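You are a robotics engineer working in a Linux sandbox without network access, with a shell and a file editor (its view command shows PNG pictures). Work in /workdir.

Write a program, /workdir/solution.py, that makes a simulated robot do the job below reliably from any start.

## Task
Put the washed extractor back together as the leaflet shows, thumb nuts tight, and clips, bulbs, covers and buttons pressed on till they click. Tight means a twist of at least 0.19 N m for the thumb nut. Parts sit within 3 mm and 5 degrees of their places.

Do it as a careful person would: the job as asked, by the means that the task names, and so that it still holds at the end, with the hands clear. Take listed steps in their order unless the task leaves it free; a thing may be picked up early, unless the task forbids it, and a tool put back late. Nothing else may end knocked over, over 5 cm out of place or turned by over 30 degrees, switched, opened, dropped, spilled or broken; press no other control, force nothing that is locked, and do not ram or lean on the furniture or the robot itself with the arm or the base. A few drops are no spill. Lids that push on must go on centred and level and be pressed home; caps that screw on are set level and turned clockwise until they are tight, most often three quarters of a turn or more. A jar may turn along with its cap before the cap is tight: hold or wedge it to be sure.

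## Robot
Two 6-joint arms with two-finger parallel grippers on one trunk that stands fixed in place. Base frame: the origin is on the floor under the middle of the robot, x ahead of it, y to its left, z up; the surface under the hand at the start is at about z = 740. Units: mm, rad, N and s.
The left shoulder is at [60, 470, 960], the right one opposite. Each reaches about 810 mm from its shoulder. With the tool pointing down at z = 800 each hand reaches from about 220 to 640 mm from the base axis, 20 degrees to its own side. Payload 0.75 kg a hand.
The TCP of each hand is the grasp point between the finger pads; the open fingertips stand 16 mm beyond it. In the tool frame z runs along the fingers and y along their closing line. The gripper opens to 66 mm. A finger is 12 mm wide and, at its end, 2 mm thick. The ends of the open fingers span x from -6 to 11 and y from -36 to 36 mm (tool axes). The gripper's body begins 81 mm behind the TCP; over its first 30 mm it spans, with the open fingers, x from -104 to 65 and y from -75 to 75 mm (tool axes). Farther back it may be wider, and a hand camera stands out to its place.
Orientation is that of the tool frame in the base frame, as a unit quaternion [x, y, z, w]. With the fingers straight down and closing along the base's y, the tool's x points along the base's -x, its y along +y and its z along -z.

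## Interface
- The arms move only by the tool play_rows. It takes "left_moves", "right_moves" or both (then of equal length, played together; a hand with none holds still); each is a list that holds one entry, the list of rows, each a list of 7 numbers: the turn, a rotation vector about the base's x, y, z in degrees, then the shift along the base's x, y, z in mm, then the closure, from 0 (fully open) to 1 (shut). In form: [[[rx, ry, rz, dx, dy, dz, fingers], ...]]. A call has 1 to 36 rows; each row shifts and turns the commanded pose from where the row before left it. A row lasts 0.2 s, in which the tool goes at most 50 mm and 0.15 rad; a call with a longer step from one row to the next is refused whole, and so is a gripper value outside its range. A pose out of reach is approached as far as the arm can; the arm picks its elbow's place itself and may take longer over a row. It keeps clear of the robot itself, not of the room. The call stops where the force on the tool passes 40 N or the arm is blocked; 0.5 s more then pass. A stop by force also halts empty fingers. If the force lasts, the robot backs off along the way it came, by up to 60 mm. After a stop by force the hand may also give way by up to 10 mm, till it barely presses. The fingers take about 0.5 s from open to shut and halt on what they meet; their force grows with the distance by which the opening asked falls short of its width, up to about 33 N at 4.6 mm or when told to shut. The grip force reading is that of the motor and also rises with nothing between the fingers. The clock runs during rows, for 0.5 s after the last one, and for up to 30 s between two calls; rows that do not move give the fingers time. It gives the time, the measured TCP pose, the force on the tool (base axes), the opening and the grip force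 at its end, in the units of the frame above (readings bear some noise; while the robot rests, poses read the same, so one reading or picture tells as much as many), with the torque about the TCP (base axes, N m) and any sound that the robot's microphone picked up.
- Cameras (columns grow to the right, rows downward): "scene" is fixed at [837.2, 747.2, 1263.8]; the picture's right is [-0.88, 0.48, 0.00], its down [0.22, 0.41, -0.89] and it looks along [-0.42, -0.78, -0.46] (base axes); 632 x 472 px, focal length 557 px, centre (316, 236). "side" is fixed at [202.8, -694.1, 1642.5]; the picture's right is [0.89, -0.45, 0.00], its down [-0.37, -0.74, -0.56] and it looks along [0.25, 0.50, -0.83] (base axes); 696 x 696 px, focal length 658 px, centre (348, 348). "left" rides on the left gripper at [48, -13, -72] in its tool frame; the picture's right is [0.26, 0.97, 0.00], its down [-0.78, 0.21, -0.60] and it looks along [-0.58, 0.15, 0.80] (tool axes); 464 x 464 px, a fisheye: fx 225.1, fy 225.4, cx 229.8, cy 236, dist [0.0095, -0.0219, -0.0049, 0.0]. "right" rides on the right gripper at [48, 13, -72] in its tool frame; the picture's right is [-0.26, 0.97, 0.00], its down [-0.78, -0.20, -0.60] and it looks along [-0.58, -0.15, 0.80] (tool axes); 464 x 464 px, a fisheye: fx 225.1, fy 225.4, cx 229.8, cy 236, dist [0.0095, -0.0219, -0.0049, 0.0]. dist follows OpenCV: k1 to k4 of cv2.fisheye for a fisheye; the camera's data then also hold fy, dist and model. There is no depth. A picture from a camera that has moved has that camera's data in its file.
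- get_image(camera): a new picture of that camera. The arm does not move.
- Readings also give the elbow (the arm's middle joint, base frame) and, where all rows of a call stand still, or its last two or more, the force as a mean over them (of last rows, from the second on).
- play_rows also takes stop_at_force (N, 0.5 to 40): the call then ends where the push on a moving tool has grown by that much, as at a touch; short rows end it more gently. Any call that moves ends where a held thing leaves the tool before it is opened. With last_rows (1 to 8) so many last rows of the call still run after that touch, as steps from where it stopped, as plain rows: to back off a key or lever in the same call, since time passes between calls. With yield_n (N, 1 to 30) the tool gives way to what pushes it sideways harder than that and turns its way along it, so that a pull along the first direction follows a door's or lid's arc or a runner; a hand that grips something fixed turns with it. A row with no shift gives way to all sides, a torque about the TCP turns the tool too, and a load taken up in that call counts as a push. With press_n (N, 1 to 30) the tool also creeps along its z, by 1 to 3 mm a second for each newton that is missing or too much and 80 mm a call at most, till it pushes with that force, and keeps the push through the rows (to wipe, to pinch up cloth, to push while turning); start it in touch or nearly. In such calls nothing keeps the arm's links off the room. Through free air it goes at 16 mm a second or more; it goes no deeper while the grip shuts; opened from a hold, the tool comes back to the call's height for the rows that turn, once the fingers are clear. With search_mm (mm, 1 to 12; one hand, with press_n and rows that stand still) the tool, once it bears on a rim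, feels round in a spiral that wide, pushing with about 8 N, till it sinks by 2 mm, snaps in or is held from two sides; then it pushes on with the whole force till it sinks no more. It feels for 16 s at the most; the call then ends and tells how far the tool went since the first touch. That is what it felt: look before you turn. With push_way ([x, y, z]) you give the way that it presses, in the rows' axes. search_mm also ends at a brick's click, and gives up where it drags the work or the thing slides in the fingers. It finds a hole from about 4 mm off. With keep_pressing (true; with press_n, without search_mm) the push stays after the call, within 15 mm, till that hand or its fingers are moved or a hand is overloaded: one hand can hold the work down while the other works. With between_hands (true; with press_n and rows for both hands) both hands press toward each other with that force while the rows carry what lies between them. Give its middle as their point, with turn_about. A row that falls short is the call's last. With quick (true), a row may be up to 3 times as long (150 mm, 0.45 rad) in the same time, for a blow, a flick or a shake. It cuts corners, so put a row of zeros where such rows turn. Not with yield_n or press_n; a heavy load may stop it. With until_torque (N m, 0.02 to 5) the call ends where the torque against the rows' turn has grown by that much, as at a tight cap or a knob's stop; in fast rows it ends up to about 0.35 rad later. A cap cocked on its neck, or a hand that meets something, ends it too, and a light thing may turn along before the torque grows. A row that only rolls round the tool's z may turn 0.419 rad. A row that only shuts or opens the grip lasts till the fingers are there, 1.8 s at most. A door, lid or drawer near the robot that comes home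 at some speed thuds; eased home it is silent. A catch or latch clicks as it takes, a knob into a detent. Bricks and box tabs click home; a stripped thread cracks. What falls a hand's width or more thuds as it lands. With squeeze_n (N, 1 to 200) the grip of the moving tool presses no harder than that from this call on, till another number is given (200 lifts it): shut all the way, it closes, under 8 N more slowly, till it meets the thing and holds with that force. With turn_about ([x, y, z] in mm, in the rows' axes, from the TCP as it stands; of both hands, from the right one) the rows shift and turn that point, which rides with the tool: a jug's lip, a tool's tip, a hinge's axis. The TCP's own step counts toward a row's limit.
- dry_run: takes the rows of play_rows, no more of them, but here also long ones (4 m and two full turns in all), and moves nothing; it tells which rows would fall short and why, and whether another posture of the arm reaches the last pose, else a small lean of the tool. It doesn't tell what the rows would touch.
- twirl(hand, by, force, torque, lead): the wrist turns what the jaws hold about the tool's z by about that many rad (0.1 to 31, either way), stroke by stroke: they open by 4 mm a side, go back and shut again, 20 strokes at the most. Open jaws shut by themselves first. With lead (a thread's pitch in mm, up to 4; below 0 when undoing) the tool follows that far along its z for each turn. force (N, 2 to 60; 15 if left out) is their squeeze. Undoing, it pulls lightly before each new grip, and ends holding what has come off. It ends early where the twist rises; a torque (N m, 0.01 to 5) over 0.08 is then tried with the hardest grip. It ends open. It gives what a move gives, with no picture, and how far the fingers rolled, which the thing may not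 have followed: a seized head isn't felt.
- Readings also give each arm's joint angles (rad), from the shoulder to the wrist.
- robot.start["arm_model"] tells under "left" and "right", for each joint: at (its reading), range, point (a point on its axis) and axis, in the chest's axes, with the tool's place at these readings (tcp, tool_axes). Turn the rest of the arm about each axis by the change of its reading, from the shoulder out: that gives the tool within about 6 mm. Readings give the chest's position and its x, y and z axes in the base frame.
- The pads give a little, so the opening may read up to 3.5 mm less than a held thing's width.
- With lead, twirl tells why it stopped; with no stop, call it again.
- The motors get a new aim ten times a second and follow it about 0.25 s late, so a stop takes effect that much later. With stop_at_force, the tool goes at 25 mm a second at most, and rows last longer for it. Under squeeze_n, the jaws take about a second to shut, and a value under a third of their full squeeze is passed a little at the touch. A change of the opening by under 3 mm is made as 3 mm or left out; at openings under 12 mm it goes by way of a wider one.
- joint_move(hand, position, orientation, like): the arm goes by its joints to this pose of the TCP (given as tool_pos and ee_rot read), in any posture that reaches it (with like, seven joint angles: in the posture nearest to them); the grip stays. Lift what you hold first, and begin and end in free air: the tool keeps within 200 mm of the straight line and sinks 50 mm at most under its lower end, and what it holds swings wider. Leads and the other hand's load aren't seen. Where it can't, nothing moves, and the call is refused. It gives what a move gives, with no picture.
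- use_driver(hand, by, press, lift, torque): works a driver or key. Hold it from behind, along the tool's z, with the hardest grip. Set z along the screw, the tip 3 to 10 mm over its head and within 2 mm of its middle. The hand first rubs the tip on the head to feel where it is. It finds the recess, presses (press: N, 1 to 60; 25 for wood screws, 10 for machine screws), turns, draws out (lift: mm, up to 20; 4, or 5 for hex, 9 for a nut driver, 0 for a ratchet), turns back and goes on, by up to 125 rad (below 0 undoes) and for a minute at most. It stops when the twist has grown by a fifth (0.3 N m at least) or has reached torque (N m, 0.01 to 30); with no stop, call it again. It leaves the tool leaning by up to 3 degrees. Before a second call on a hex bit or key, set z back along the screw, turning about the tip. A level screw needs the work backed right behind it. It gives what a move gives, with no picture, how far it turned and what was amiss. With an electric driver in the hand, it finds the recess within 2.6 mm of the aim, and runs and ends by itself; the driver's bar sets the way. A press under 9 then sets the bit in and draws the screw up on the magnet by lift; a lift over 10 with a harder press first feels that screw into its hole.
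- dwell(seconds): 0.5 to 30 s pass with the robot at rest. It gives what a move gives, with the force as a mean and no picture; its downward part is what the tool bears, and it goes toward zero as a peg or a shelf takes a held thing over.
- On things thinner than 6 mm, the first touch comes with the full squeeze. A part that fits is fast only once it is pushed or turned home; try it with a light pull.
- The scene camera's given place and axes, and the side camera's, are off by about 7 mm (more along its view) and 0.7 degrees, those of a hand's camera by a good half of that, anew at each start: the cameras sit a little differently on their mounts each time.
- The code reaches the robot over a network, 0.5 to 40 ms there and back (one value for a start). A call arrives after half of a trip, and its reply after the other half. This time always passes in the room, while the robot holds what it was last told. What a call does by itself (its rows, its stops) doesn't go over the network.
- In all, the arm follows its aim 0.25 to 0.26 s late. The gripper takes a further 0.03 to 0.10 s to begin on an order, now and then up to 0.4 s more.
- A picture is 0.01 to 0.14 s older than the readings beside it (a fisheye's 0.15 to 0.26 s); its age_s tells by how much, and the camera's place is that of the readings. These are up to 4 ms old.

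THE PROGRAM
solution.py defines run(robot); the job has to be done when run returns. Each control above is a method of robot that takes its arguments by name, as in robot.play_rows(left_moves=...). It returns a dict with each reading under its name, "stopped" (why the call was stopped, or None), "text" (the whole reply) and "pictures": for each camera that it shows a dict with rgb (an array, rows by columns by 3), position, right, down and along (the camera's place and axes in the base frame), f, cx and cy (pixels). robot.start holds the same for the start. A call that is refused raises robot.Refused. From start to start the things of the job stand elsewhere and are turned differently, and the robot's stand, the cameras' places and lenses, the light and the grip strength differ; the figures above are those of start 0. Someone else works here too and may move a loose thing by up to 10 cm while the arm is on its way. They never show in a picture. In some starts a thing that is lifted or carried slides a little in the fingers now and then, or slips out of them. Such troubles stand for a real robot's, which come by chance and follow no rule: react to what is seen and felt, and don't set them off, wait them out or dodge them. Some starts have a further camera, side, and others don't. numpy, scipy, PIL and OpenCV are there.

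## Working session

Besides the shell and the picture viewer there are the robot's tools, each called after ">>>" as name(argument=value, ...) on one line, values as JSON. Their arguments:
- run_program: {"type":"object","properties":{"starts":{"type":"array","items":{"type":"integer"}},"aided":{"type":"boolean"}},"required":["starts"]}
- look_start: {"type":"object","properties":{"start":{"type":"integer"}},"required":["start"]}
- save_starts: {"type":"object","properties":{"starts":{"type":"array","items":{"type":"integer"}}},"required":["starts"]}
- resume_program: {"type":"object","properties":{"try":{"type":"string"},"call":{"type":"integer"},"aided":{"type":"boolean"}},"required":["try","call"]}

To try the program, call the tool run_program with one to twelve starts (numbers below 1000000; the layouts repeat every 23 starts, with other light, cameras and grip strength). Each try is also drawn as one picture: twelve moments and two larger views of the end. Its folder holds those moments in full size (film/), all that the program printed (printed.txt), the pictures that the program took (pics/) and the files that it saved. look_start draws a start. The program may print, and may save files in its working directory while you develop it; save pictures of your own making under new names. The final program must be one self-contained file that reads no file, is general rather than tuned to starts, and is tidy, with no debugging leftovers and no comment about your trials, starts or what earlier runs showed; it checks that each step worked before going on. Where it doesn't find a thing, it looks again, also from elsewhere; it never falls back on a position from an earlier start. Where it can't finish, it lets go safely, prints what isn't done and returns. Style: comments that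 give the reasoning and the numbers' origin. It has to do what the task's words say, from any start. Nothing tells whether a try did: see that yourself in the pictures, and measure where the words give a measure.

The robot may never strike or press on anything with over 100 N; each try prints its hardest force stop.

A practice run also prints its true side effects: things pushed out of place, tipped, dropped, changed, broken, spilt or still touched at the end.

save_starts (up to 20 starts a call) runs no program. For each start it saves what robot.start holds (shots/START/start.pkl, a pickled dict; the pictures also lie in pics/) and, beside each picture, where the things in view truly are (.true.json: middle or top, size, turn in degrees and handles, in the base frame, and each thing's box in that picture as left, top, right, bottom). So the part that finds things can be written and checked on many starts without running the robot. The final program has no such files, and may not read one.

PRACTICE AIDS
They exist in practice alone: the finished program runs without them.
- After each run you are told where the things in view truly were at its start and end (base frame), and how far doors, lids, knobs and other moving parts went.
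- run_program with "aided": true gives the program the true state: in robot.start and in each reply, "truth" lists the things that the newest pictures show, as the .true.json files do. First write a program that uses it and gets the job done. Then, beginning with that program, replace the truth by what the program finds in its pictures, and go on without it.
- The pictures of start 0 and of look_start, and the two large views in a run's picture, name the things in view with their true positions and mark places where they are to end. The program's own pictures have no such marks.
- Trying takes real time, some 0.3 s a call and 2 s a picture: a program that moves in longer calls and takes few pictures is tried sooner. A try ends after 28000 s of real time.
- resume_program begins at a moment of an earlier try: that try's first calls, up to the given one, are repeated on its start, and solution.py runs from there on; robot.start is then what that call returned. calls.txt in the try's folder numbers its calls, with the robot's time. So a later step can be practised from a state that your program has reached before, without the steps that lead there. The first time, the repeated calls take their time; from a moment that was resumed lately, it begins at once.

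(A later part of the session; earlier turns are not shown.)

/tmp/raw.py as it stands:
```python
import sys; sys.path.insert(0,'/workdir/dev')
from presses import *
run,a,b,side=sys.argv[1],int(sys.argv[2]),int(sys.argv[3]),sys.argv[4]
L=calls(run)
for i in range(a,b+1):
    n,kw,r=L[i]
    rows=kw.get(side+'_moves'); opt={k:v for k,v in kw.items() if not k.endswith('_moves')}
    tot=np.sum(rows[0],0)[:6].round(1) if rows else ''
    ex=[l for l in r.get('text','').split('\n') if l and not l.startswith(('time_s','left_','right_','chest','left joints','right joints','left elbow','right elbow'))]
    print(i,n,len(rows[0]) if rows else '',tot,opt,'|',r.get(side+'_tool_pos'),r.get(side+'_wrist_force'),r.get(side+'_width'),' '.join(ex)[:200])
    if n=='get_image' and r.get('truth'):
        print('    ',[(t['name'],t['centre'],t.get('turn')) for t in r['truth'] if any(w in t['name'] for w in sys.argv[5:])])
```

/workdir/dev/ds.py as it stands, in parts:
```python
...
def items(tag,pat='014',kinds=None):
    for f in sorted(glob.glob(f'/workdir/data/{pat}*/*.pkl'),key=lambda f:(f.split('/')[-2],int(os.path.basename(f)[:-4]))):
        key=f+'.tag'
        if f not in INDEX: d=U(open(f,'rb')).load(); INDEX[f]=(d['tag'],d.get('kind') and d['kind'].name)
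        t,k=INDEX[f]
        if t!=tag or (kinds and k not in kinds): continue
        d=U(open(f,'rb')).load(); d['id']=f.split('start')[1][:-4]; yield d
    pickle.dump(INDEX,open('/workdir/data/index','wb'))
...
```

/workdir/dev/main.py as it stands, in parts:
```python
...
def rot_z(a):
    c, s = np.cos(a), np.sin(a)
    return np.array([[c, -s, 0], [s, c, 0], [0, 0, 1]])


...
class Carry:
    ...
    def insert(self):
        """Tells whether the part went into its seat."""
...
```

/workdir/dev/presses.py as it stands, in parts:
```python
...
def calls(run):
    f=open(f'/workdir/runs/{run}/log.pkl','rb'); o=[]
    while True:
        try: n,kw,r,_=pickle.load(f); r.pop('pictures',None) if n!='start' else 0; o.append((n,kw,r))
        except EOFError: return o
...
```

```bash
cd /workdir && cat dev/presses.py | head -30; sed -n 1,60p src/30_body.py; python3 /tmp/raw.py 016_start54 1194 1203 right | cut -c1-230;  python3 /tmp/raw.py 016_start54 1224 1232 right | cut -c1-230; python3 /tmp/raw.py 024_start146 1216 1222 right | cut -c1-230
```

```text
import sys; sys.path.insert(0,'/workdir/dev')
from harness import *
from rec import load
def calls(run):
    f=open(f'/workdir/runs/{run}/log.pkl','rb'); o=[]
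    while True:
        try: n,kw,r,_=pickle.load(f); r.pop('pictures',None) if n!='start' else 0; o.append((n,kw,r))
        except EOFError: return o
def arms_of(run):
    n=min(int(os.path.basename(f)[:-4]) for f in glob.glob(f'/workdir/runs/{run}/ck/*.pkl')); return {a.name[0]:a for a in restore(run,n).arms}
if __name__=='__main__':
  rows=[]
  for run in sorted(glob.glob(f'/workdir/runs/{sys.argv[1]}_*')):
    run=os.path.basename(run); L=calls(run); A=arms_of(run); first=None
    for l in open(f'/workdir/runs/{run}/notes.txt'):
        if ' pressed ' in l:
            n=int(l.split()[0]); a=A[l.split()[2]]; by=int(l.split('by=')[1].split()[0])
            if first is None: first=n-1
            a.read(L[first][2]); T0=a.pose; q0=a.q; F0=a.force; a.read(L[n][2]); T1=a.pose
            R=rot_z(a.kin.bearing(T0[:3,3])); d=R.T@(apply(T1,PAD)-apply(T0,PAD)); load=a.kin.jacobian(q0+a.offsets,apply(T0,PAD))[:3].T@(-by*UP)/STIFFNESS
            rows.append((round(abs(tilt_of(T0))),f"{run[9:]} {n} t{tilt_of(T0):.0f} r{norm((T0[:3,3]-a.kin.shoulder)[:2]):.0f} q5={q0[4]/DEG:.0f} by{by} d={fmt(d)} F0={fmt(R.T@F0)} F={fmt(R.T@a.force)} dq={fmt((a.q-q0)[[1,2,4]]/DEG)} cmd={fmt(load[[1,2,4]]/DEG)}"))
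        elif 'relaxed' in l: first=None
  rows.sort(key=lambda r:-r[0]); print('\n'.join(r[1] for r in rows[:int(sys.argv[2])])); print('\n'.join(r[1] for r in rows[-40::8]))
# ----------------------------------------------------------------------------------------------
# The extractor's body, measured in the hand cameras' pictures. Its frame: x along the long side,
# y toward the back (away from the buttons), z = 0 in the top face.
# ----------------------------------------------------------------------------------------------

TABLE = 740.0
BODY_HEIGHT = 52.3
BODY_HALF = (179.5, 112.7)
FAN = (0.0, 32.3)
WELLS = [(-120.0, 32.3), (120.0, 32.3)]
POCKET = (62.1, -82.8)
STUDS = [(0.0, -32.7), (0.0, 97.3)]
PEGS = [(-120.0, -32.7), (120.0, -32.7)]
SOCKETS = [(-148.0, -82.7), (148.0, -82.7)]
DISCS = {"red": (-11.8, -79.9), "green": (-49.8, -79.9), "yellow": (-87.9, -79.9)}
OPENINGS = ([Cylinder(54.4, -40, 0, *FAN), Box(31.85, 18.9, -20, 0, *POCKET)] + [Box(42, 57.15, -30, 0, *w) for w in WELLS]
            + [Cylinder(13.4, 0, 0, *d) for d in DISCS.values()])
TOP_EDGES = np.vstack([rectangle(0, 0, 0, *BODY_HALF, 5)] + [hole(o.rim(0)) for o in OPENINGS])


class Casing(Box):
    def crossing(self, P, D):
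        """What lies in a well can be seen through its opening."""
        enter, leave = super().crossing(P, D)
        within = np.flatnonzero((self.beside(P) < 0) & (P[:, 2] < 0))
        if len(within):
            through = within[distance(OPENINGS, P[within] - D[within] * P[within, 2:] / D[within, 2:]) < 1e-6]
            leave[through] = enter[through]
        return enter, leave


BODY = [Casing(*BODY_HALF, -BODY_HEIGHT, 0)]


def level_grid(low, high, z, step):
    """Points on a level plane; rows go along y, columns along x."""
    x, y = np.meshgrid(np.arange(low[0], high[0], step), np.arange(low[1], high[1], step))
    return np.stack([x, y, np.full(x.shape, float(z))], -1)


def body_guesses(picture):
    """Rough poses of the body: where the picture, laid on the top face's plane, is white on the
    face and darker in its openings and round it."""
    step, z = 5.0, TABLE + BODY_HEIGHT
    grid = level_grid((0, -650), (950, 650), z, step)
    uv = picture.pixels(grid)
    pale, free = picture.sample(picture.pale(), uv), picture.sample(picture.free, uv)
    white = np.percentile(pale[free > 0], 95)
    evidence = (np.clip((pale / white - 0.8) / 0.12, -1, 1) * free).astype(np.float32)
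    window = level_grid((-240, -240), (241, 241), 0, step)
    found = []
    for yaw in np.arange(0, 360, 5) * DEG:
        P = window.reshape(-1, 3) @ rot_z(yaw)
        outside = BODY[0].beside(P)
        face = (outside < 0) & (distance(OPENINGS, P) > 0)
        template = np.where(face, 1, -1.0 * (outside < 20)).astype(np.float32).reshape(window.shape[:2])
        _, score, _, (column, row) = cv2.minMaxLoc(cv2.filter2D(evidence, -1, template, borderType=cv2.BORDER_CONSTANT))
        found.append((score, pose(rot_z(yaw), grid[row, column])))
    return [T for _, T in sorted(found, key=lambda f: -f[0])[:4]]

1194 get_image   {'camera': 'right'} | None None None 
     []
1195 play_rows 4 [ -1.7   2.5   0.1  -6.9  -3.9 -35.3] {} | [574.7, -178.4, 825.0] [-6.4, -2.9, 1.2] 40.6 
1196 play_rows 2 [ 1.7 -2.6  0.1  7.2  5.3 29.3] {} | [577.4, -177.7, 833.7] [0.8, -0.4, -3.8] 40.6 
1197 play_rows 2 [ -1.3   2.7   0.1  -7.6  -3.3 -28.3] {} | [575.1, -177.2, 827.9] [1.7, 1.3, 1.6] 40.6 
1198 play_rows 2 [ 1.4 -2.7 -0.6  7.6  3.3 27.8] {} | [576.8, -176.5, 834.1] [3.1, 2.1, -3.5] 40.6 
1199 play_rows 2 [ -1.6   2.6  -0.1  -7.2  -4.5 -28.9] {} | [574.9, -179.1, 823.9] [-9.5, -5.7, 1.8] 40.6 
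1200 play_rows 3 [ 0.6 -0.3  0.1  1.   2.  -3.6] {} | [576.4, -178.8, 822.0] [1.0, 1.2, 4.1] 40.6 
1201 play_rows 11 [ -2.3   3.6   0.  -11.2  -8.6 -35.2] {} | [576.0, -179.2, 820.3] [-8.5, -4.7, 22.1] 40.6 heard: snap
1202 play_rows 2 [ 3.  -4.8 -0.2 15.   8.7 45.7] {} | [575.8, -179.2, 820.4] [5.9, 3.3, 2.9] 40.6 
1203 play_rows 3 [0. 0. 0. 0. 0. 0.] {} | [578.0, -177.8, 820.6] [4.2, 1.7, -1.6] 56.5 
1224 get_image   {'camera': 'right'} | None None None 
     []
1225 play_rows 3 [-0.4 -0.2  0.   0.3 -0.7 -8.1] {} | [290.7, -219.1, 830.8] [0.3, 0.7, 2.0] 41.7 
1226 play_rows 2 [-0.3 -0.1 -0.2 -0.3 -0.7 -1.6] {} | [290.8, -220.3, 828.7] [1.1, 0.7, 1.8] 41.7 
1227 play_rows 3 [ 0.2  0.   0.1  0.5  1.3 -4.6] {} | [290.8, -220.5, 825.3] [-0.7, 0.1, 5.9] 41.7 
1228 play_rows 3 [ 0.2 -0.   0.   0.4  1.2 -4.7] {} | [290.7, -220.8, 820.4] [-1.9, -1.1, 4.4] 41.5 
1229 play_rows 11 [ -0.8   0.9   0.1  -3.1  -3.7 -12.6] {} | [290.3, -222.1, 817.7] [-0.8, -2.6, 23.5] 41.5 heard: snap
1230 play_rows 2 [ 1.1 -1.3  0.1  5.1  4.5 14.7] {} | [290.3, -222.1, 817.7] [-2.7, -3.4, 1.1] 41.5 
1231 play_rows 3 [0. 0. 0. 0. 0. 0.] {} | [292.0, -220.8, 816.6] [-0.1, -1.3, -0.6] 56.5 
1232 play_rows 3 [ 0.8 -0.7 -0.1  1.8  2.2 40.6] {} | [293.3, -219.3, 851.9] [-0.3, -0.7, -2.5] 56.5 
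1216 play_rows 4 [  0.4   0.9   0.3  -2.9   1.4 -21.3] {} | [288.1, -180.6, 838.4] [0.7, 0.0, 2.9] 56.9 stops so far: 1, the hardest at 40 N
1217 play_rows 3 [ -0.1   0.3   0.3  -1.2  -0.6 -14.8] {} | [286.7, -180.3, 822.8] [0.3, 0.1, 2.8] 56.9 stops so far: 1, the hardest at 40 N
1218 play_rows 4 [0. 0. 0. 0. 0. 0.] {'squeeze_n': 30} | [286.8, -180.4, 822.7] [2.6, 1.2, 7.5] 41.9 stops so far: 1, the hardest at 40 N
1219 play_rows 5 [-0.3 -0.7 -0.6  0.5 -0.9 35.3] {} | [286.4, -182.0, 859.2] [1.4, 0.7, 2.5] 41.2 stops so far: 1, the hardest at 40 N
1220 dwell   {'seconds': 0.6} | [286.3, -182.1, 859.0] [0.8, -0.3, 1.0] 41.2 stops so far: 1, the hardest at 40 N
1221 get_image   {'camera': 'right'} | None None None 
     []
1222 play_rows 4 [  0.6  -0.4   0.2   1.7   2.2 -16.2] {} | [287.4, -181.3, 845.0] [-0.7, -0.5, 2.0] 41.2 stops so far: 1, the hardest at 40 N
```

```bash
cd /workdir && cat /tmp/raw.py; python3 /tmp/raw.py 017_start90 1165 1198 left cover | cut -c1-260
```

```text
import sys; sys.path.insert(0,'/workdir/dev')
from presses import *
run,a,b,side=sys.argv[1],int(sys.argv[2]),int(sys.argv[3]),sys.argv[4]
L=calls(run)
for i in range(a,b+1):
    n,kw,r=L[i]
    rows=kw.get(side+'_moves'); opt={k:v for k,v in kw.items() if not k.endswith('_moves')}
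    tot=np.sum(rows[0],0)[:6].round(1) if rows else ''
    ex=[l for l in r.get('text','').split('\n') if l and not l.startswith(('time_s','left_','right_','chest','left joints','right joints','left elbow','right elbow'))]
    print(i,n,len(rows[0]) if rows else '',tot,opt,'|',r.get(side+'_tool_pos'),r.get(side+'_wrist_force'),r.get(side+'_width'),' '.join(ex)[:200])
    if n=='get_image' and r.get('truth'):
        print('    ',[(t['name'],t['centre'],t.get('turn')) for t in r['truth'] if any(w in t['name'] for w in sys.argv[5:])])
1165 dwell   {'seconds': 0.6} | [400.9, 41.4, 863.4] [-1.9, 3.5, 1.0] 41.2 
1166 get_image   {'camera': 'left'} | None None None 
     [('lamp cover', [403.0, 51.0, 852.0], None)]
1167 play_rows 5 [ -0.2   0.6   0.3  -1.2  -1.1 -22.3] {} | [400.4, 38.6, 843.8] [1.0, 0.3, 1.7] 41.2 
1168 play_rows 2 [ 0.3 -0.  -0.4 -0.4  1.7  1.6] {} | [399.9, 40.2, 843.2] [1.2, -1.8, 1.6] 41.2 
1169 dwell   {'seconds': 0.6} | [399.7, 40.3, 842.9] [0.2, -2.6, 2.1] 41.2 
1170 get_image   {'camera': 'left'} | None None None 
     [('lamp cover', [401.0, 50.0, 831.0], None)]
1171 play_rows 3 [  0.5   0.6  -0.1  -1.9   1.  -10.3] {} | [397.3, 41.6, 834.3] [-1.5, 2.0, 0.8] 41.2 
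1172 play_rows 2 [-0.2 -0.5 -0.   2.1 -0.8  4.7] {} | [397.6, 42.1, 834.3] [-0.2, 0.9, 0.1] 41.2 
1173 play_rows 2 [-0.3 -0.2  0.5  0.8 -1.   2.7] {} | [398.4, 42.6, 835.6] [-1.9, 3.5, -0.2] 41.2 
1174 play_rows 2 [-0.4 -0.  -0.3 -0.2 -1.4  0.5] {} | [398.6, 40.5, 834.2] [2.4, -3.8, 0.2] 41.2 
1175 play_rows 2 [ 0.5  0.1 -0.  -0.2  1.4  1.8] {} | [396.8, 42.6, 834.5] [-1.9, 1.8, -1.0] 41.2 
1176 play_rows 2 [-0.3 -0.4  0.   1.6 -1.3  0.9] {} | [397.7, 41.6, 836.3] [-4.6, 4.8, -1.0] 41.2 
1177 play_rows 3 [  0.7   0.4   0.   -0.9   1.8 -12.3] {} | [399.2, 40.9, 832.3] [2.0, -2.1, 2.2] 41.2 
1178 play_rows 3 [ 0.2  0.4  0.1 -1.3  0.5 -5.1] {} | [398.7, 42.0, 828.0] [1.6, -0.7, 4.9] 41.2 
1179 play_rows 11 [  3.    2.2  -0.1  -6.9  10.1 -29.2] {} | [398.2, 42.5, 825.8] [-3.1, 3.9, 21.0] 41.2 
1180 play_rows 11 [  1.5   1.2  -0.   -3.2   3.9 -12. ] {} | [398.2, 42.3, 825.4] [-2.0, 4.7, 29.1] 41.2 
1181 play_rows 12 [ 1.2  1.1 -0.  -2.3  2.7 -8.8] {} | [395.4, 42.1, 818.1] [-3.1, 3.5, 30.6] 40.7 
1182 play_rows 3 [ -4.5  -3.3  -0.3  10.7 -17.2  47.2] {} | [395.1, 42.7, 819.9] [-6.2, 7.9, 0.7] 40.7 
1183 play_rows 3 [0. 0. 0. 0. 0. 0.] {} | [395.8, 41.2, 819.7] [1.2, -1.6, 1.1] 56.7 
1184 play_rows 3 [-0.6 -0.4 -0.1  0.  -0.2 42.1] {} | [394.6, 43.4, 847.6] [2.6, -2.7, -2.0] 56.7 
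1185 dwell   {'seconds': 0.6} | [394.7, 43.3, 848.0] [2.6, -2.9, -1.8] 56.7 
1186 get_image   {'camera': 'left'} | None None None 
     [('lamp cover', [399.0, 49.0, 811.0], None)]
1187 play_rows 4 [-1.4 -1.6  0.5  4.3 -0.1 -2.5] {} | [399.8, 37.9, 862.1] [1.3, -1.5, 2.2] 56.7 
1188 dwell   {'seconds': 0.6} | [399.7, 38.1, 861.7] [1.0, -1.5, 1.8] 56.7 
1189 get_image   {'camera': 'left'} | None None None 
     [('lamp cover', [399.0, 49.0, 811.0], None)]
1190 play_rows 4 [  0.4   0.    0.1  -1.    0.2 -21.1] {} | [399.8, 39.1, 845.2] [0.6, -0.1, 1.4] 56.7 
1191 play_rows 3 [  0.1   0.   -0.   -0.   -0.  -19.6] {} | [399.4, 39.8, 826.1] [0.3, -1.1, 2.4] 56.7 
1192 play_rows 4 [0. 0. 0. 0. 0. 0.] {'squeeze_n': 30} | [398.3, 38.8, 825.1] [4.0, -6.0, 7.2] 40.7 
1193 play_rows 11 [  2.8   2.3  -0.2  -7.9   9.  -29.5] {} | [398.1, 38.5, 823.6] [-3.1, 3.8, 22.2] 40.7 heard: snap
1194 play_rows 2 [ -3.2  -2.6   0.1   8.4 -11.1  35.1] {} | [398.1, 38.7, 824.1] [-2.8, 2.6, 0.7] 40.7 
1195 play_rows 3 [0. 0. 0. 0. 0. 0.] {} | [398.7, 37.9, 823.9] [0.4, -1.2, 0.7] 56.7 
1196 play_rows 3 [-0.6 -0.4 -0.1  0.  -0.2 42.2] {} | [396.3, 41.4, 852.7] [-0.3, 0.4, -4.2] 56.7 
1197 dwell   {'seconds': 0.6} | [396.4, 41.2, 853.2] [-0.6, -0.5, -3.2] 56.7 
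1198 get_image   {'camera': 'left'} | None None None 
     [('lamp cover', [399.0, 49.0, 810.0], None)]
```

```bash
cd /workdir && cat > /tmp/cov3.py <<'EOF'
import sys; sys.path.insert(0,'/workdir/dev')
from presses import *
import re
for f in sorted(glob.glob('/workdir/runs/0*/notes.txt'), key=lambda f:int(f.split('start')[1].split('/')[0])%23):
    run=f.split('/')[3]
    if int(run[:3]) not in (16,17,23,24): continue
    try: L=calls(run)
    except Exception as e: print(run,e); continue
    T=[r['truth'] for n,kw,r in L if r.get('truth')]
    body=None; cov=[]; bulbs=[]
    for t in T:
        for x in t:
            if 'extractor' in x['name'] and 'leaflet' not in x['name'] or x['name'].startswith('body'): body=x
        c=[x for x in t if 'cover' in x['name']]
        if c: cov=c
    if run.endswith('146'): print([ (x['name'],x['centre']) for x in T[-1]], body)
    if body is None: print(run,'no body',[x['name'] for x in T[0]]); break
    yaw=body.get('turn_deg',body.get('yaw',0))
    out=[]
    for c in cov:
        d=np.array(c['centre'])-body['centre']; out.append((c['name'],c['centre'],(rot_z(-np.radians(body['yaw_deg'] if 'yaw_deg' in body else yaw))@d).round()))
    print(int(run.split('start')[1])%23,run,{k:v for k,v in body.items() if k in('centre','yaw_deg','turn_deg','yaw')},out)
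EOF
python3 /tmp/cov3.py 2>&1 | cut -c1-900 | head -70
```

```text
0 024_start138 {'centre': [482.0, -144.0, 773.0], 'yaw': -91.0} [('lamp cover', [401.0, 5.0, 810.0], array([-148.,  -84.,   37.]))]
0 023_start115 {'centre': [474.0, -148.0, 773.0], 'yaw': -91.0} [('lamp cover', [393.0, 2.0, 810.0], array([-149.,  -84.,   37.]))]
0 016_start46 {'centre': [465.0, -145.0, 773.0], 'yaw': -89.0} [('lamp cover', [379.0, 2.0, 810.0], array([-148.,  -83.,   37.]))]
1 024_start139 {'centre': [458.0, 13.0, 773.0], 'yaw': -92.0} [('lamp cover', [380.0, 164.0, 810.0], array([-148.,  -83.,   37.]))]
1 017_start70 {'centre': [457.0, 16.0, 773.0], 'yaw': -91.0} [('lamp cover', [377.0, 166.0, 810.0], array([-149.,  -83.,   37.]))]
2 024_start140 {'centre': [513.0, -54.0, 773.0], 'yaw': -92.0} [('lamp cover', [435.0, 97.0, 810.0], array([-148.,  -83.,   37.]))]
2 017_start71 {'centre': [509.0, -55.0, 773.0], 'yaw': -91.0} [('lamp cover', [430.0, 95.0, 810.0], array([-149.,  -82.,   37.]))]
2 023_start117 {'centre': [508.0, -42.0, 773.0], 'yaw': -88.0} [('lamp cover', [420.0, 103.0, 810.0], array([-148.,  -83.,   37.]))]
3 017_start72 {'centre': [467.0, -79.0, 773.0], 'yaw': -89.0} [('lamp cover', [381.0, 67.0, 810.0], array([-147.,  -83.,   37.]))]
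4 017_start73 {'centre': [459.0, 17.0, 773.0], 'yaw': -88.0} [('lamp cover', [371.0, 162.0, 810.0], array([-148.,  -83.,   37.]))]
4 023_start119 {'centre': [455.0, 34.0, 773.0], 'yaw': -86.0} [('lamp cover', [329.0, 280.0, 761.0], array([-254., -109.,  -12.]))]
5 017_start74 {'centre': [452.0, -97.0, 773.0], 'yaw': -91.0} [('lamp cover', [372.0, 53.0, 810.0], array([-149.,  -83.,   37.]))]
6 016_start52 {'centre': [448.0, 14.0, 773.0], 'yaw': -90.0} [('lamp cover', [364.0, 161.0, 810.0], array([-147.,  -84.,   37.]))]
6 023_start121 {'centre': [460.0, -1.0, 773.0], 'yaw': -94.0} [('lamp cover', [386.0, 153.0, 810.0], array([-148.,  -85.,   37.]))]
7 017_start76 {'centre': [505.0, -198.0, 773.0], 'yaw': -90.0} [('lamp cover', [423.0, -49.0, 810.0], array([-149.,  -82.,   37.]))]
8 023_start123 {'centre': [447.0, -66.0, 773.0], 'yaw': 7.0} [('lamp cover', [604.0, -130.0, 810.0], array([148., -83.,  37.]))]
[('countertop extractor', [449.0, -70.0, 773.0]), ('fan impeller', [446.0, -38.0, 770.0]), ('fan guard', [446.0, -37.0, 802.0]), ('charcoal filter', [327.0, -48.0, 771.0]), ('grease filter', [325.0, -48.0, 796.0]), ('charcoal filter', [565.0, -29.0, 771.0]), ('grease filter', [564.0, -29.0, 796.0]), ('grease cup', [515.0, -148.0, 790.0]), ('thumb nut', [441.0, 27.0, 803.0]), ('thumb nut', [446.0, -38.0, 781.0]), ('thumb nut', [451.0, -103.0, 803.0]), ('filter clip', [571.0, -93.0, 802.0]), ('plug-in bulb', [603.0, -140.0, 807.0]), ('lamp cover', [424.0, 114.0, 757.0]), ('filter clip', [332.0, -112.0, 802.0]), ('plug-in bulb', [308.0, -164.0, 807.0])] {'name': 'countertop extractor', 'centre': [449.0, -70.0, 773.0], 'size': [360.0, 226.0, 66.0], 'yaw': 5.0, 'tilt': 0, 'foot_top_z': [740.0, 806.0]}
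8 024_start146 {'centre': [449.0, -70.0, 773.0], 'yaw': 5.0} [('lamp cover', [424.0, 114.0, 757.0], array([ -9., 185., -16.]))]
8 016_start54 {'centre': [425.0, -104.0, 773.0], 'yaw': 7.0} [('lamp cover', [288.0, -205.0, 810.0], array([-148.,  -84.,   37.]))]
9 023_start124 {'centre': [527.0, -149.0, 773.0], 'yaw': -87.0} [('lamp cover', [436.0, -6.0, 810.0], array([-148.,  -83.,   37.]))]
9 016_start55 {'centre': [521.0, -150.0, 773.0], 'yaw': -91.0} [('lamp cover', [441.0, -1.0, 810.0], array([-148.,  -83.,   37.]))]
9 024_start147 {'centre': [527.0, -152.0, 773.0], 'yaw': -87.0} [('lamp cover', [438.0, -8.0, 810.0], array([-148.,  -81.,   37.]))]
10 023_start125 {'centre': [520.0, -56.0, 773.0], 'yaw': -94.0} [('lamp cover', [544.0, 145.0, 757.0], array([-202.,   10.,  -16.]))]
10 024_start148 {'centre': [514.0, -43.0, 773.0], 'yaw': -94.0} [('lamp cover', [441.0, 110.0, 810.0], array([-148.,  -83.,   37.]))]
10 016_start56 {'centre': [519.0, -36.0, 773.0], 'yaw': -90.0} [('lamp cover', [435.0, 112.0, 810.0], array([-148.,  -84.,   37.]))]
11 017_start80 {'centre': [472.0, 67.0, 773.0], 'yaw': -87.0} [('lamp cover', [381.0, 211.0, 810.0], array([-149.,  -83.,   37.]))]
12 023_start127 {'centre': [509.0, -5.0, 773.0], 'yaw': -96.0} [('lamp cover', [362.0, 280.0, 761.0], array([-268., -176.,  -12.]))]
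12 016_start58 {'centre': [506.0, 4.0, 773.0], 'yaw': -92.0} [('lamp cover', [429.0, 155.0, 810.0], array([-148.,  -82.,   37.]))]
12 024_start150 {'centre': [512.0, 0.0, 773.0], 'yaw': -93.0} [('lamp cover', [437.0, 152.0, 810.0], array([-148.,  -83.,   37.]))]
13 016_start59 {'centre': [503.0, 62.0, 773.0], 'yaw': -89.0} [('lamp cover', [417.0, 208.0, 810.0], array([-147.,  -83.,   37.]))]
14 016_start60 {'centre': [459.0, -103.0, 773.0], 'yaw': -89.0} [('lamp cover', [375.0, 44.0, 810.0], array([-148.,  -81.,   37.]))]
15 017_start84 {'centre': [457.0, -37.0, 773.0], 'yaw': -88.0} [('lamp cover', [370.0, 109.0, 810.0], array([-149.,  -82.,   37.]))]
16 024_start154 {'centre': [505.0, 6.0, 773.0], 'yaw': -94.0} [('lamp cover', [433.0, 160.0, 810.0], array([-149.,  -83.,   37.]))]
16 023_start131 {'centre': [511.0, 13.0, 773.0], 'yaw': -90.0} [('lamp cover', [428.0, 161.0, 810.0], array([-148.,  -83.,   37.]))]
16 017_start85 {'centre': [506.0, -3.0, 773.0], 'yaw': -96.0} [('lamp cover', [439.0, 153.0, 810.0], array([-148.,  -83.,   37.]))]
17 024_start155 {'centre': [529.0, -153.0, 773.0], 'yaw': -91.0} [('lamp cover', [447.0, -4.0, 810.0], array([-148.,  -85.,   37.]))]
17 016_start63 {'centre': [520.0, -147.0, 773.0], 'yaw': -87.0} [('lamp cover', [429.0, -4.0, 810.0], array([-148.,  -83.,   37.]))]
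18 017_start87 {'centre': [467.0, -99.0, 773.0], 'yaw': -93.0} [('lamp cover', [392.0, 54.0, 810.0], array([-149.,  -83.,   37.]))]
19 016_start65 {'centre': [454.0, -151.0, 773.0], 'yaw': -92.0} [('lamp cover', [375.0, 0.0, 810.0], array([-148.,  -84.,   37.]))]
19 024_start157 {'centre': [464.0, -156.0, 773.0], 'yaw': -94.0} [('lamp cover', [391.0, -3.0, 809.0], array([-148.,  -83.,   36.]))]
20 016_start66 {'centre': [546.0, -50.0, 773.0], 'yaw': -92.0} [('lamp cover', [468.0, 100.0, 810.0], array([-147.,  -83.,   37.]))]
20 024_start158 {'centre': [535.0, -53.0, 773.0], 'yaw': -93.0} [('lamp cover', [461.0, 100.0, 810.0], array([-149.,  -82.,   37.]))]
20 023_start135 {'centre': [535.0, -51.0, 773.0], 'yaw': -95.0} [('lamp cover', [465.0, 103.0, 810.0], array([-147.,  -83.,   37.]))]
21 023_start113 {'centre': [475.0, -102.0, 773.0], 'yaw': -93.0} [('lamp cover', [398.0, 49.0, 810.0], array([-147.,  -85.,   37.]))]
21 017_start90 {'centre': [477.0, -102.0, 773.0], 'yaw': -92.0} [('lamp cover', [399.0, 49.0, 810.0], array([-148.,  -83.,   37.]))]
22 017_start91 {'centre': [538.0, -140.0, 773.0], 'yaw': -89.0} [('lamp cover', [453.0, 6.0, 810.0], array([-147.,  -82.,   37.]))]
22 023_start114 {'centre': [540.0, -152.0, 773.0], 'yaw': -90.0} [('lamp cover', [457.0, -4.0, 810.0], array([-148.,  -83.,   37.]))]
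22 016_start68 {'centre': [535.0, -145.0, 773.0], 'yaw': -85.0} [('lamp cover', [440.0, -4.0, 810.0], array([-149.,  -82.,   37.]))]
22 024_start160 {'centre': [537.0, -153.0, 773.0], 'yaw': -93.0} [('lamp cover', [461.0, -1.0, 810.0], array([-148.,  -84.,   37.]))]
```

```bash
cd /workdir && cat dev/harness.py; cat dev/solution_full.py; ls runs/024_start146/ck dev; sed -n 1,297p src/90_job.py
```

```text
"""dev only: notes, overlays, checkpoints"""
import os; os.environ['OPENBLAS_NUM_THREADS']='1'
import sys,pickle,glob,time,traceback,itertools; sys.path.insert(0,'/workdir/dev')
import main
from main import *
from rec import Rec
cv2.setNumThreads(1); np.set_printoptions(precision=1,suppress=True,linewidth=220)
S=dict(robot=None,f=None,n=0,base=0)
def fmt(v):
    if isinstance(v,np.ndarray):
        if v.shape==(6,): v=v/[1,1,1,DEG,DEG,DEG]
        return '['+' '.join(f'{x:.1f}' for x in v.ravel())+']'
    return f'{v:.2f}' if isinstance(v,(float,np.floating)) else str(v)
def log(*a):
    if not S['f']: S['f']=open('notes.txt','w')
    r=S['robot']; print(f"{r.n+S['base']} t{r.t:.0f}",*a,file=S['f'],flush=True)
def note(arm,picture,tag,part=None,body_pose=None,**kw):
    if 'truth' in kw:
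        T=kw.pop('truth'); r=S['robot']
        if r.truth is not None:
            if picture is None: r.get_image(camera=arm.name)
            c=[t for t in r.truth if norm(np.array(t['centre'][:2])-T[:2,3])<14 and (not part or part[0].name.split()[-1] in t['name']) and (part or 'nut' in t['name'])]
            kw['true']=' '.join(f"{t['centre']} y{t.get('yaw')} t{t.get('tilt')}".replace('.0','').replace(', ',',') for t in c)
    log(arm.name[0] if arm else '-',tag,part[0].name if part else '',' '.join(f'{k}={fmt(v)}' for k,v in kw.items()))
    if picture is not None:
        im=cv2.resize(picture.raw[...,::-1],None,fx=2,fy=2,interpolation=cv2.INTER_CUBIC)
        def dots(P,col):
            if len(P):
                for u in picture.pixels(P[:,:3]): cv2.circle(im,tuple(((u+.5)*2-.5).round().astype(int)),1,col,-1)
        if part and part[1] is not None:
            for E,t in part[0].edges(picture)(part[1]): dots(apply(part[1],E[:,:3]),(0,0,255))
        if body_pose is not None:
            P=apply(body_pose,TOP_EDGES[:,:3]); dots(P[picture.sees(P)],(0,200,0))
        os.makedirs('o',exist_ok=True); cv2.imwrite(f"o/{S['robot'].n+S['base']:04d}_{tag}.jpg",im)
main.note=note; main.print=lambda *a:None
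class Rec2(Rec):
    def __getattr__(s,name):
        call=Rec.__getattr__(s,name)
        def c(**kw):
            r=call(**kw)
            if name!='get_image':
                ex=[l for l in r['text'].split('\n') if l.strip() and not l.startswith(('time_s','left_','right_','chest','left joints','right joints','stops so far'))]
                if ex: log('   >',' | '.join(ex).replace('; the commanded pose is now the measured one','').replace(' tool went since the first touch','')[:300])
            return r
        return c
def wrap_robot(robot):
    S['robot']=Rec2(robot); return S['robot']
KINDS={k.name:k for k in COUNTS}
class P(pickle.Pickler):
    def persistent_id(s,o):
        if isinstance(o,Kind): return ('kind',o.name)
        if isinstance(o,Rec): return ('robot',)
        if isinstance(o,Seat): return ('seat',[x for st in STEPS for x in st].index(o))
class U(pickle.Unpickler):
    def persistent_load(s,i): return KINDS[i[1]] if i[0]=='kind' else S['robot'] if i[0]=='robot' else [x for st in STEPS for x in st][i[1]]
def save(job,tag):
    n=S['robot'].n+S['base']; os.makedirs('ck',exist_ok=True)
    with open(f'ck/{n}.pkl','wb') as f: P(f).dump(job)
    log('== checkpoint',tag)
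def restore(run,n):
    S['base']=n; return U(open(f'/workdir/runs/{run}/ck/{n}.pkl','rb')).load()
def full(robot,job=None):
    """the whole job, going on after a step that fails"""
    if job is None:
        robot=wrap_robot(robot); job=Job(robot); job.look_round(); sc=job.scene
        log('survey',len(sc.loose),sc.body[:2,3].round(),[(p.kind.name,p.pose[:2,3].round().tolist(),round(float(p.merit),2)) for p in sc.loose if p.merit<.6],[k.name for k in sc.missing()])
    sc=job.scene; bad=[]
    for seats in job.to_do:
        if not seats: continue
        save(job,seats[0].kind.name)
        try: job.fill(seats)
        except Exception as e:
            log('FAILED',e if isinstance(e,GiveUp) else traceback.format_exc()); bad.append(str(e)[:60])
            for a in job.arms:
                if a.closure==1: a.open(min(66,a.width+12)); a.line(raised(a.pose,35))
            for s in seats:
                P=[p for p in sc.loose if p.kind is s.kind]
                if P: sc.loose.remove(min(P,key=lambda p:norm(p.pose[:3,3]-(sc.body@s.at(0))[:3,3])))
                sc.fitted.append(Sighting(s.kind,s.at(s.depth),1))
            seats.clear()
    save(job,'end')
    try: job.tidy_up()
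    except Exception as e: log('FAILED',traceback.format_exc()); bad.append('back')
    job.stand_clear(job.arms); log('END',bad); print('END',bad)
import sys; sys.path.insert(0,'/workdir/dev')
from harness import *
def run(robot): full(robot)
dev:
__pycache__
ba_body.py
cal.pkl
calib.py
det.py
dims.py
dropexp.py
drops.py
ds.py
ev_det.py
ev_find.py
ev_held.py
exp_009.py
extract.py
fake.py
guards.py
harness.py
held.py
hyst.py
inject.py
joints.py
jt.py
kin.py
main.py
main014.py
maps.py
mont_.py
notes.py
nuts.py
old_80_job.py.txt
parts_data.py
piv.py
plan.py
presses.py
rec.py
replay_survey.py
resurvey.py
sect.py
solution_full.py
sv.py
sv2.py
touch.py
vis.py
why.py

runs/024_start146/ck:
1022.pkl
1163.pkl
132.pkl
1349.pkl
1405.pkl
1452.pkl
1505.pkl
1556.pkl
296.pkl
329.pkl
678.pkl
856.pkl
94.pkl
965.pkl
# ----------------------------------------------------------------------------------------------
# The job
# ----------------------------------------------------------------------------------------------

CRUISE = TABLE + BODY_HEIGHT + 62  # over the lamp covers, with room for the arm's sag
WORK_WIDTH = 560  # to either side; the trays end about there, and a wall stands 160 mm farther out
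NO_LOAD = np.zeros((0, 3))


def route(arm, goal, points, obstacles):
    """Up, across over everything and down again; nearer to the shoulder if the leaflet is in the way."""
    def lifted(T, back=0):
        T = shifted(T, -back * toward(arm.kin.bearing(T[:3, 3])))
        return arm.within_reach(raised(T, max(0, CRUISE - apply(T, points)[:, 2].min())), 2)

    def upright(T):
        return lifted(pose(tool_axes(heading_of(T), 0), arm.kin.shoulder + arm.kin.wrist(T) - arm.kin.hand * UP))

    best, start = None, arm.pose
    for straighten, back in itertools.product((False, True), (0, 50, 110, 180)):
        ends = [lifted(start, back), lifted(goal, back)]
        stops = [lifted(start), ends[0], *map(upright, ends[:2 * straighten]), ends[1], lifted(goal)]
        across = [lifted(T) for A, B in zip(stops, stops[1:]) if norm(gap(A, B)) > 0.01 for T in arm.kin.swing(A, B)]
        flaws = sum((arm.kin.solve(T)[4] < 10 * DEG) + (obstacles.room(apply(T, points), 12) < 0) for T in across)
        if best is None or flaws < best[0]:
            best = flaws, arm.kin.straight(start, stops[0], 35) + across + arm.kin.straight(stops[-1], goal, 35)
        if not flaws:
            break
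    return best[1]


class Job:
    def __init__(self, robot):
        self.robot, self.scene = robot, None
        self.arms = [Arm(robot, name) for name in ("left", "right")]
        self.to_do = [list(seats) for seats in STEPS]
        self.home = None  # where the body stood at first
        self.search_from = None  # where to begin looking for a part that has gone missing

    # ---- moving about

    def go(self, arm, goal, load=NO_LOAD, skip=None):
        points = np.vstack([hand_cloud(max(round(arm.width), 30))[0], load])
        for _ in range(3):
            arrived = arm.follow(route(arm, arm.within_reach(goal, 0), points, self.scene.obstacles(skip)))
            if "robot's body" in arm.reply["text"]:  # the arm keeps clear of the trunk by itself, and won't rise so near it
                arm.line(shifted(arm.pose, (30, 0, 10)))
            elif arrived or (skip and arm.dropped):
                return

    def stand_clear(self, arms):
        for arm in arms:
            if not arm.parked:
                self.go(arm, arm.parking)

    def travel(self, arm, goal, load=NO_LOAD, skip=None):
        """Only one arm is over the work at a time."""
        self.stand_clear(other for other in self.arms if other is not arm)
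        self.go(arm, goal, load, skip)

    # ---- looking

    def look_round(self):
        body = locate_body(self.arms, self.robot)
        if body is None:
            raise GiveUp("the extractor isn't to be seen")
        pictures, body = survey(self.arms, body)
        leaflet = find_leaflet(pictures, body)
        things = [(BODY, body), (LEAFLET, leaflet)]
        parts = pool([s for picture in pictures for s in look_at_all(picture, COUNTS, things)], COUNTS)
        self.scene = Scene(body, leaflet, Ground(pictures, things + [(p.kind.solids, p.pose) for p in parts]), parts)
        self.home = self.search_from = body[:3, 3]

    def see_body(self, picture, things):
        """The body's pose in a picture, or None. It may have been pushed along, so the scene follows."""
        scene = self.scene
        fit = fit_body(picture, scene.body, [3] * 3 + [0.4 * DEG] * 3, (7, 4, 3, 2, 2), things)
        for guesses in (lambda: [scene.body], lambda: [pose(T[:3, :3], [*T[:2, 3], scene.body[2, 3]]) for T in body_guesses(picture)]):
            if fit.support < 0.55:
                wide = search_body(picture, guesses(), things)
                fit = wide if wide.support > max(0.55, fit.support + 0.15) and wide.count > 0.5 * fit.count else fit
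        off = gap(scene.body, fit.pose) * [1, 1, 0, 0, 0, 1]
        note(None, None, "body", sup=fit.support, n=fit.count, off=gap(scene.body, fit.pose))
        if fit.support < 0.5 or fit.count < 20:
            return None
        scene.body = scene.body @ small(off * (1 if norm(off) > 6 else 0.5))  # a few mm may be this arm's own error
        return fit.pose

    def look_down(self, spot, arm=None):
        """A picture from over a spot, by the nearer arm unless one is named."""
        spot = spot.clip((280, -WORK_WIDTH, 0), (np.inf, WORK_WIDTH, np.inf))
        arm = arm or self.nearer_arm(spot)
        arm.preset(FULL_OPENING)
        bearing, tilt = arm.kin.bearing(spot), np.interp(norm((spot - arm.kin.shoulder)[:2]), (500, 700), (0, 25)) * DEG
        views, obstacles = [arm.within_reach(pose(tool_axes(bearing, tilt), spot - back * toward(bearing))) for back in range(0, 160, 15)], self.scene.obstacles()
        self.travel(arm, next((T for T in views if obstacles.room(apply(T, hand_cloud(FULL_OPENING)[0]), 12) >= 0), views[0]))
        return arm.look()

    def nearer_arm(self, spot):
        return min(self.arms, key=lambda arm: norm(spot - arm.kin.shoulder))

    def find_body(self, first):
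        """After a slide: look at the body from well over it, with one arm and if need be the other."""
        for arm, height in itertools.product(sorted(self.arms, key=lambda arm: arm is not first), (100, 170)):
            picture = self.look_down(self.scene.body[:3, 3] + [-30, 0, height], arm)
            if any(self.see_body(picture, self.scene.covers()) is not None for _ in range(2)):
                note(arm, picture, "found", None, self.scene.body)
                return
        raise GiveUp("the extractor isn't to be seen")

    def lose(self, part, place, how):
        self.scene.loose.remove(part)
        self.search_from = place
        raise Setback(f"the {part.kind.name} {how}")

    def search(self):
        """Look for missing parts from spot to spot, first where one was lost."""
        scene, examined = self.scene, []
        centre, self.search_from = self.home if self.search_from is None else self.search_from, None
        spots = sorted(level_grid((330, -WORK_WIDTH), (640, WORK_WIDTH + 1), TABLE + 160, 140).reshape(-1, 3), key=lambda p: norm((p - centre)[:2]))
        for spot in [np.array([*centre[:2], TABLE + 160])] + spots:
            if not scene.missing():
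                return
            picture = self.look_down(spot)
            found = pool(look_at_all(picture, scene.missing(), scene.things()), scene.missing(), scene.loose)
            note(None, picture, "search", found and (found[0].kind, found[0].pose), found=[(s.kind.name, s.pose[:3, 3].round().tolist(), round(float(s.merit), 2)) for s in found])
            scene.loose += [s for s in found if s.merit > 0.8]
            for kind in scene.missing():
                if kind is not COVER:  # its colour is that of the body, the table and the leaflet
                    self.examine(kind, picture, examined)
            scene.loose += pool(found, scene.missing(), scene.loose)

    def examine(self, kind, picture, examined):
        """Look from both sides at the blots of a picture that may be a fallen part of this kind;
        twice at most at each, and at a dozen in all."""
        scene, relief = self.scene, Relief(self.scene)
        first = Traces(picture, kind, scene, relief)
        for place in first.blots(kind)[:3]:
            earlier = [norm(place - p) < 25 for k, p in examined if k is kind]
            if kind in scene.missing() and sum(earlier) < 2 and len(earlier) < 12 and abs(place[1]) < WORK_WIDTH + 80:
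                examined.append((kind, place))
                arm = self.nearer_arm(place)
                out = toward(arm.kin.bearing(place))
                over = np.array([*place[:2], max(place[2] + 75, TABLE + 125)]) + 15 * out
                pictures = [self.look_down(over + side * np.cross(UP, out), arm) for side in (45, -45)]
                part = fallen_part(kind, pictures, [first] + [Traces(p, kind, scene, relief) for p in pictures], scene, relief, place)
                scene.loose += [part] if part else []

    # ---- working

    def advance(self, seats):
        """One move toward filling these seats."""
        scene, kind = self.scene, seats[0].kind
        if self.search_from is not None or kind in scene.missing():
            self.search()
        for part, seat in itertools.product(scene.loose, seats):
            home = scene.body @ seat.at(seat.depth)
            if part.kind is kind and seat.rest == seat.depth and coincide(home, aligned(kind, part.pose, home)):  # it has fallen into place
                return self.tick_off(part, seat)
        chosen = choose(scene, self.arms, seats)
        if cost_of(chosen and chosen[1]) > 150 and self.pull_nearer():
            return
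        if cost_of(chosen and chosen[1]) > 200:
            chosen = make_room(scene, self.arms, seats, cost_of(chosen and chosen[1])) or chosen
        if not chosen:
            if kind not in scene.missing() and self.push_back():  # the pulled body may be what hems the part in
                return
            raise GiveUp(f"no {kind.name} is in sight and in reach")
        self.carry_out(*chosen)

    def carry_out(self, part, move):
        note(move.arm, None, "MOVE", (part.kind, None), at=part.pose[:3, 3], tilts=np.array([tilt_of(move.pick.tool), tilt_of(move.place.tool)]), cost=move.cost, to="seat" if move.seat else move.goal[:3, 3])
        carry = Carry(self, part, move)
        carry.pick()
        if not move.seat:
            return carry.set_down(move.place.tool, move.goal, move.place.opening)
        if not carry.insert():
            carry.set_down(carry.taken_at, part.pose, move.pick.opening)
            raise Setback(f"the {part.kind.name} doesn't go in")
        self.make_fast(carry)
        self.tick_off(part, move.seat)

    def tick_off(self, part, seat):
        self.scene.loose.remove(part)
        self.scene.fitted.append(seat.filled())
        next(seats for seats in self.to_do if seat in seats).remove(seat)

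    def make_fast(self, carry):
        """Press home or tighten a part that is in its seat. One that doesn't get fast is taken
        again, and put in anew unless it merely has to be pressed from a better side."""
        part, seat, clicks = carry.part, carry.seat, carry.kind in CLICKING
        for attempt in range(6):
            if attempt:
                carry = self.take_again(part, seat)
                if attempt > clicks:
                    carry.arm.failed.append(carry.move.pick.tool)
                    if not carry.insert():
                        carry.lower(seat.rest)
            if clicks:
                carry.press_home()
            carry.let_go(carry.move.place.opening)
            height = carry.inspect(seat.rest)
            part.pose = self.scene.body @ seat.at(seat.rest)
            sits = carry.clicked if clicks else height is not None and height < seat.rest + 9
            if sits and (part.kind is not NUT or self.screw_down(part, seat)):
                return
        raise GiveUp(f"the {part.kind.name} doesn't get fast")

    def take_again(self, part, seat):
        move = grip_in_place(self.scene, self.arms, part.kind, seat)
        if not move:
            raise GiveUp(f"the {part.kind.name} can't be taken again")
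        note(move.arm, None, "AGAIN", tilt=tilt_of(move.pick.tool))
        carry = Carry(self, part, move)
        carry.arm.sounds = ""
        carry.take_in_place(seat.rest)
        return carry

    def screw_down(self, nut, seat):
        """Tighten a nut; tells whether it has taken the thread."""
        z = seat.rest
        for _ in range(3):
            sweep = best_sweep(self.scene, self.arms, nut, seat)
            if not sweep:
                break
            note(sweep.arm, None, "SWEEP", tilt=sweep.tilt, by=sweep.high - sweep.low, cost=sweep.cost)
            screwing = Screwing(self, nut, sweep, seat, z)
            if screwing.tighten():
                return True
            if screwing.turned > 3 and screwing.z > seat.rest - 1.5:
                return False
            z = screwing.z
        raise GiveUp("a thumb nut doesn't get tight")

    def slide_body(self, shift):
        """Put aside what stands in the body's way and slide it along; tells whether that could be done."""
        scene = self.scene
        if not grip_in_place(scene, self.arms, GUARD, GUARD_SEAT, shift):
            return False
        for part in in_lane(scene.loose, scene.body, shift):
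            aside = put_aside(scene, self.arms, part, [(BODY, T) for T in lane(scene.body, 1.15 * shift)])
            if not aside:
                return False
            self.carry_out(part, aside)
        note(None, None, "SLIDE", shift=shift)
        guard = next(part for part in scene.fitted if part.kind is GUARD)
        Pulling(self, guard, grip_in_place(scene, self.arms, GUARD, GUARD_SEAT, shift)).slide(shift)
        note(None, None, "slid", off=scene.body[:3, 3] - self.home, yaw=yaw_of(scene.body) / DEG)
        return True

    def pull_nearer(self):
        """Once a nut holds the guard, the body can be pulled by its knob; tells whether it was."""
        if sum(part.kind is NUT for part in self.scene.fitted) < 2:
            return False
        shift = way_to_pull(self.scene, self.arms, self.to_do)
        return shift is not None and self.slide_body(shift)

    def push_back(self):
        """Slide the body to where it stood; tells whether it was slid. It may end 50 mm from
        there, and half of that is left as a margin."""
        way = (self.home - self.scene.body[:3, 3]) * [1, 1, 0]
        return norm(way) > 25 and self.slide_body(way * (1 - 6 / norm(way)))

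    def tidy_up(self):
        for _ in range(5):
            try:
                if not self.push_back():
                    break
            except Setback as reason:
                print("trying again:", reason)
        if norm(self.home - self.scene.body[:3, 3]) > 45:
            raise GiveUp("the extractor isn't back in its place")

    def fill(self, seats):
        for _ in range(8 + 4 * len(seats)):
            try:
                self.advance(seats)
            except Setback as reason:
                print("trying again:", reason)
                note(None, None, "SETBACK", why=reason)
            if not seats:
                return
        raise GiveUp(f"too many setbacks with the {seats[0].kind.name}")


def run(robot):
    job = Job(robot)
    try:
        job.look_round()
        for seats in job.to_do:
            job.fill(seats)
        job.tidy_up()
        print("the extractor is together")
    except GiveUp as reason:
        print(f"stopped: {reason}; not done:", ", ".join(seat.kind.name for seats in job.to_do for seat in seats))
    if job.scene:
        job.stand_clear(job.arms)
```

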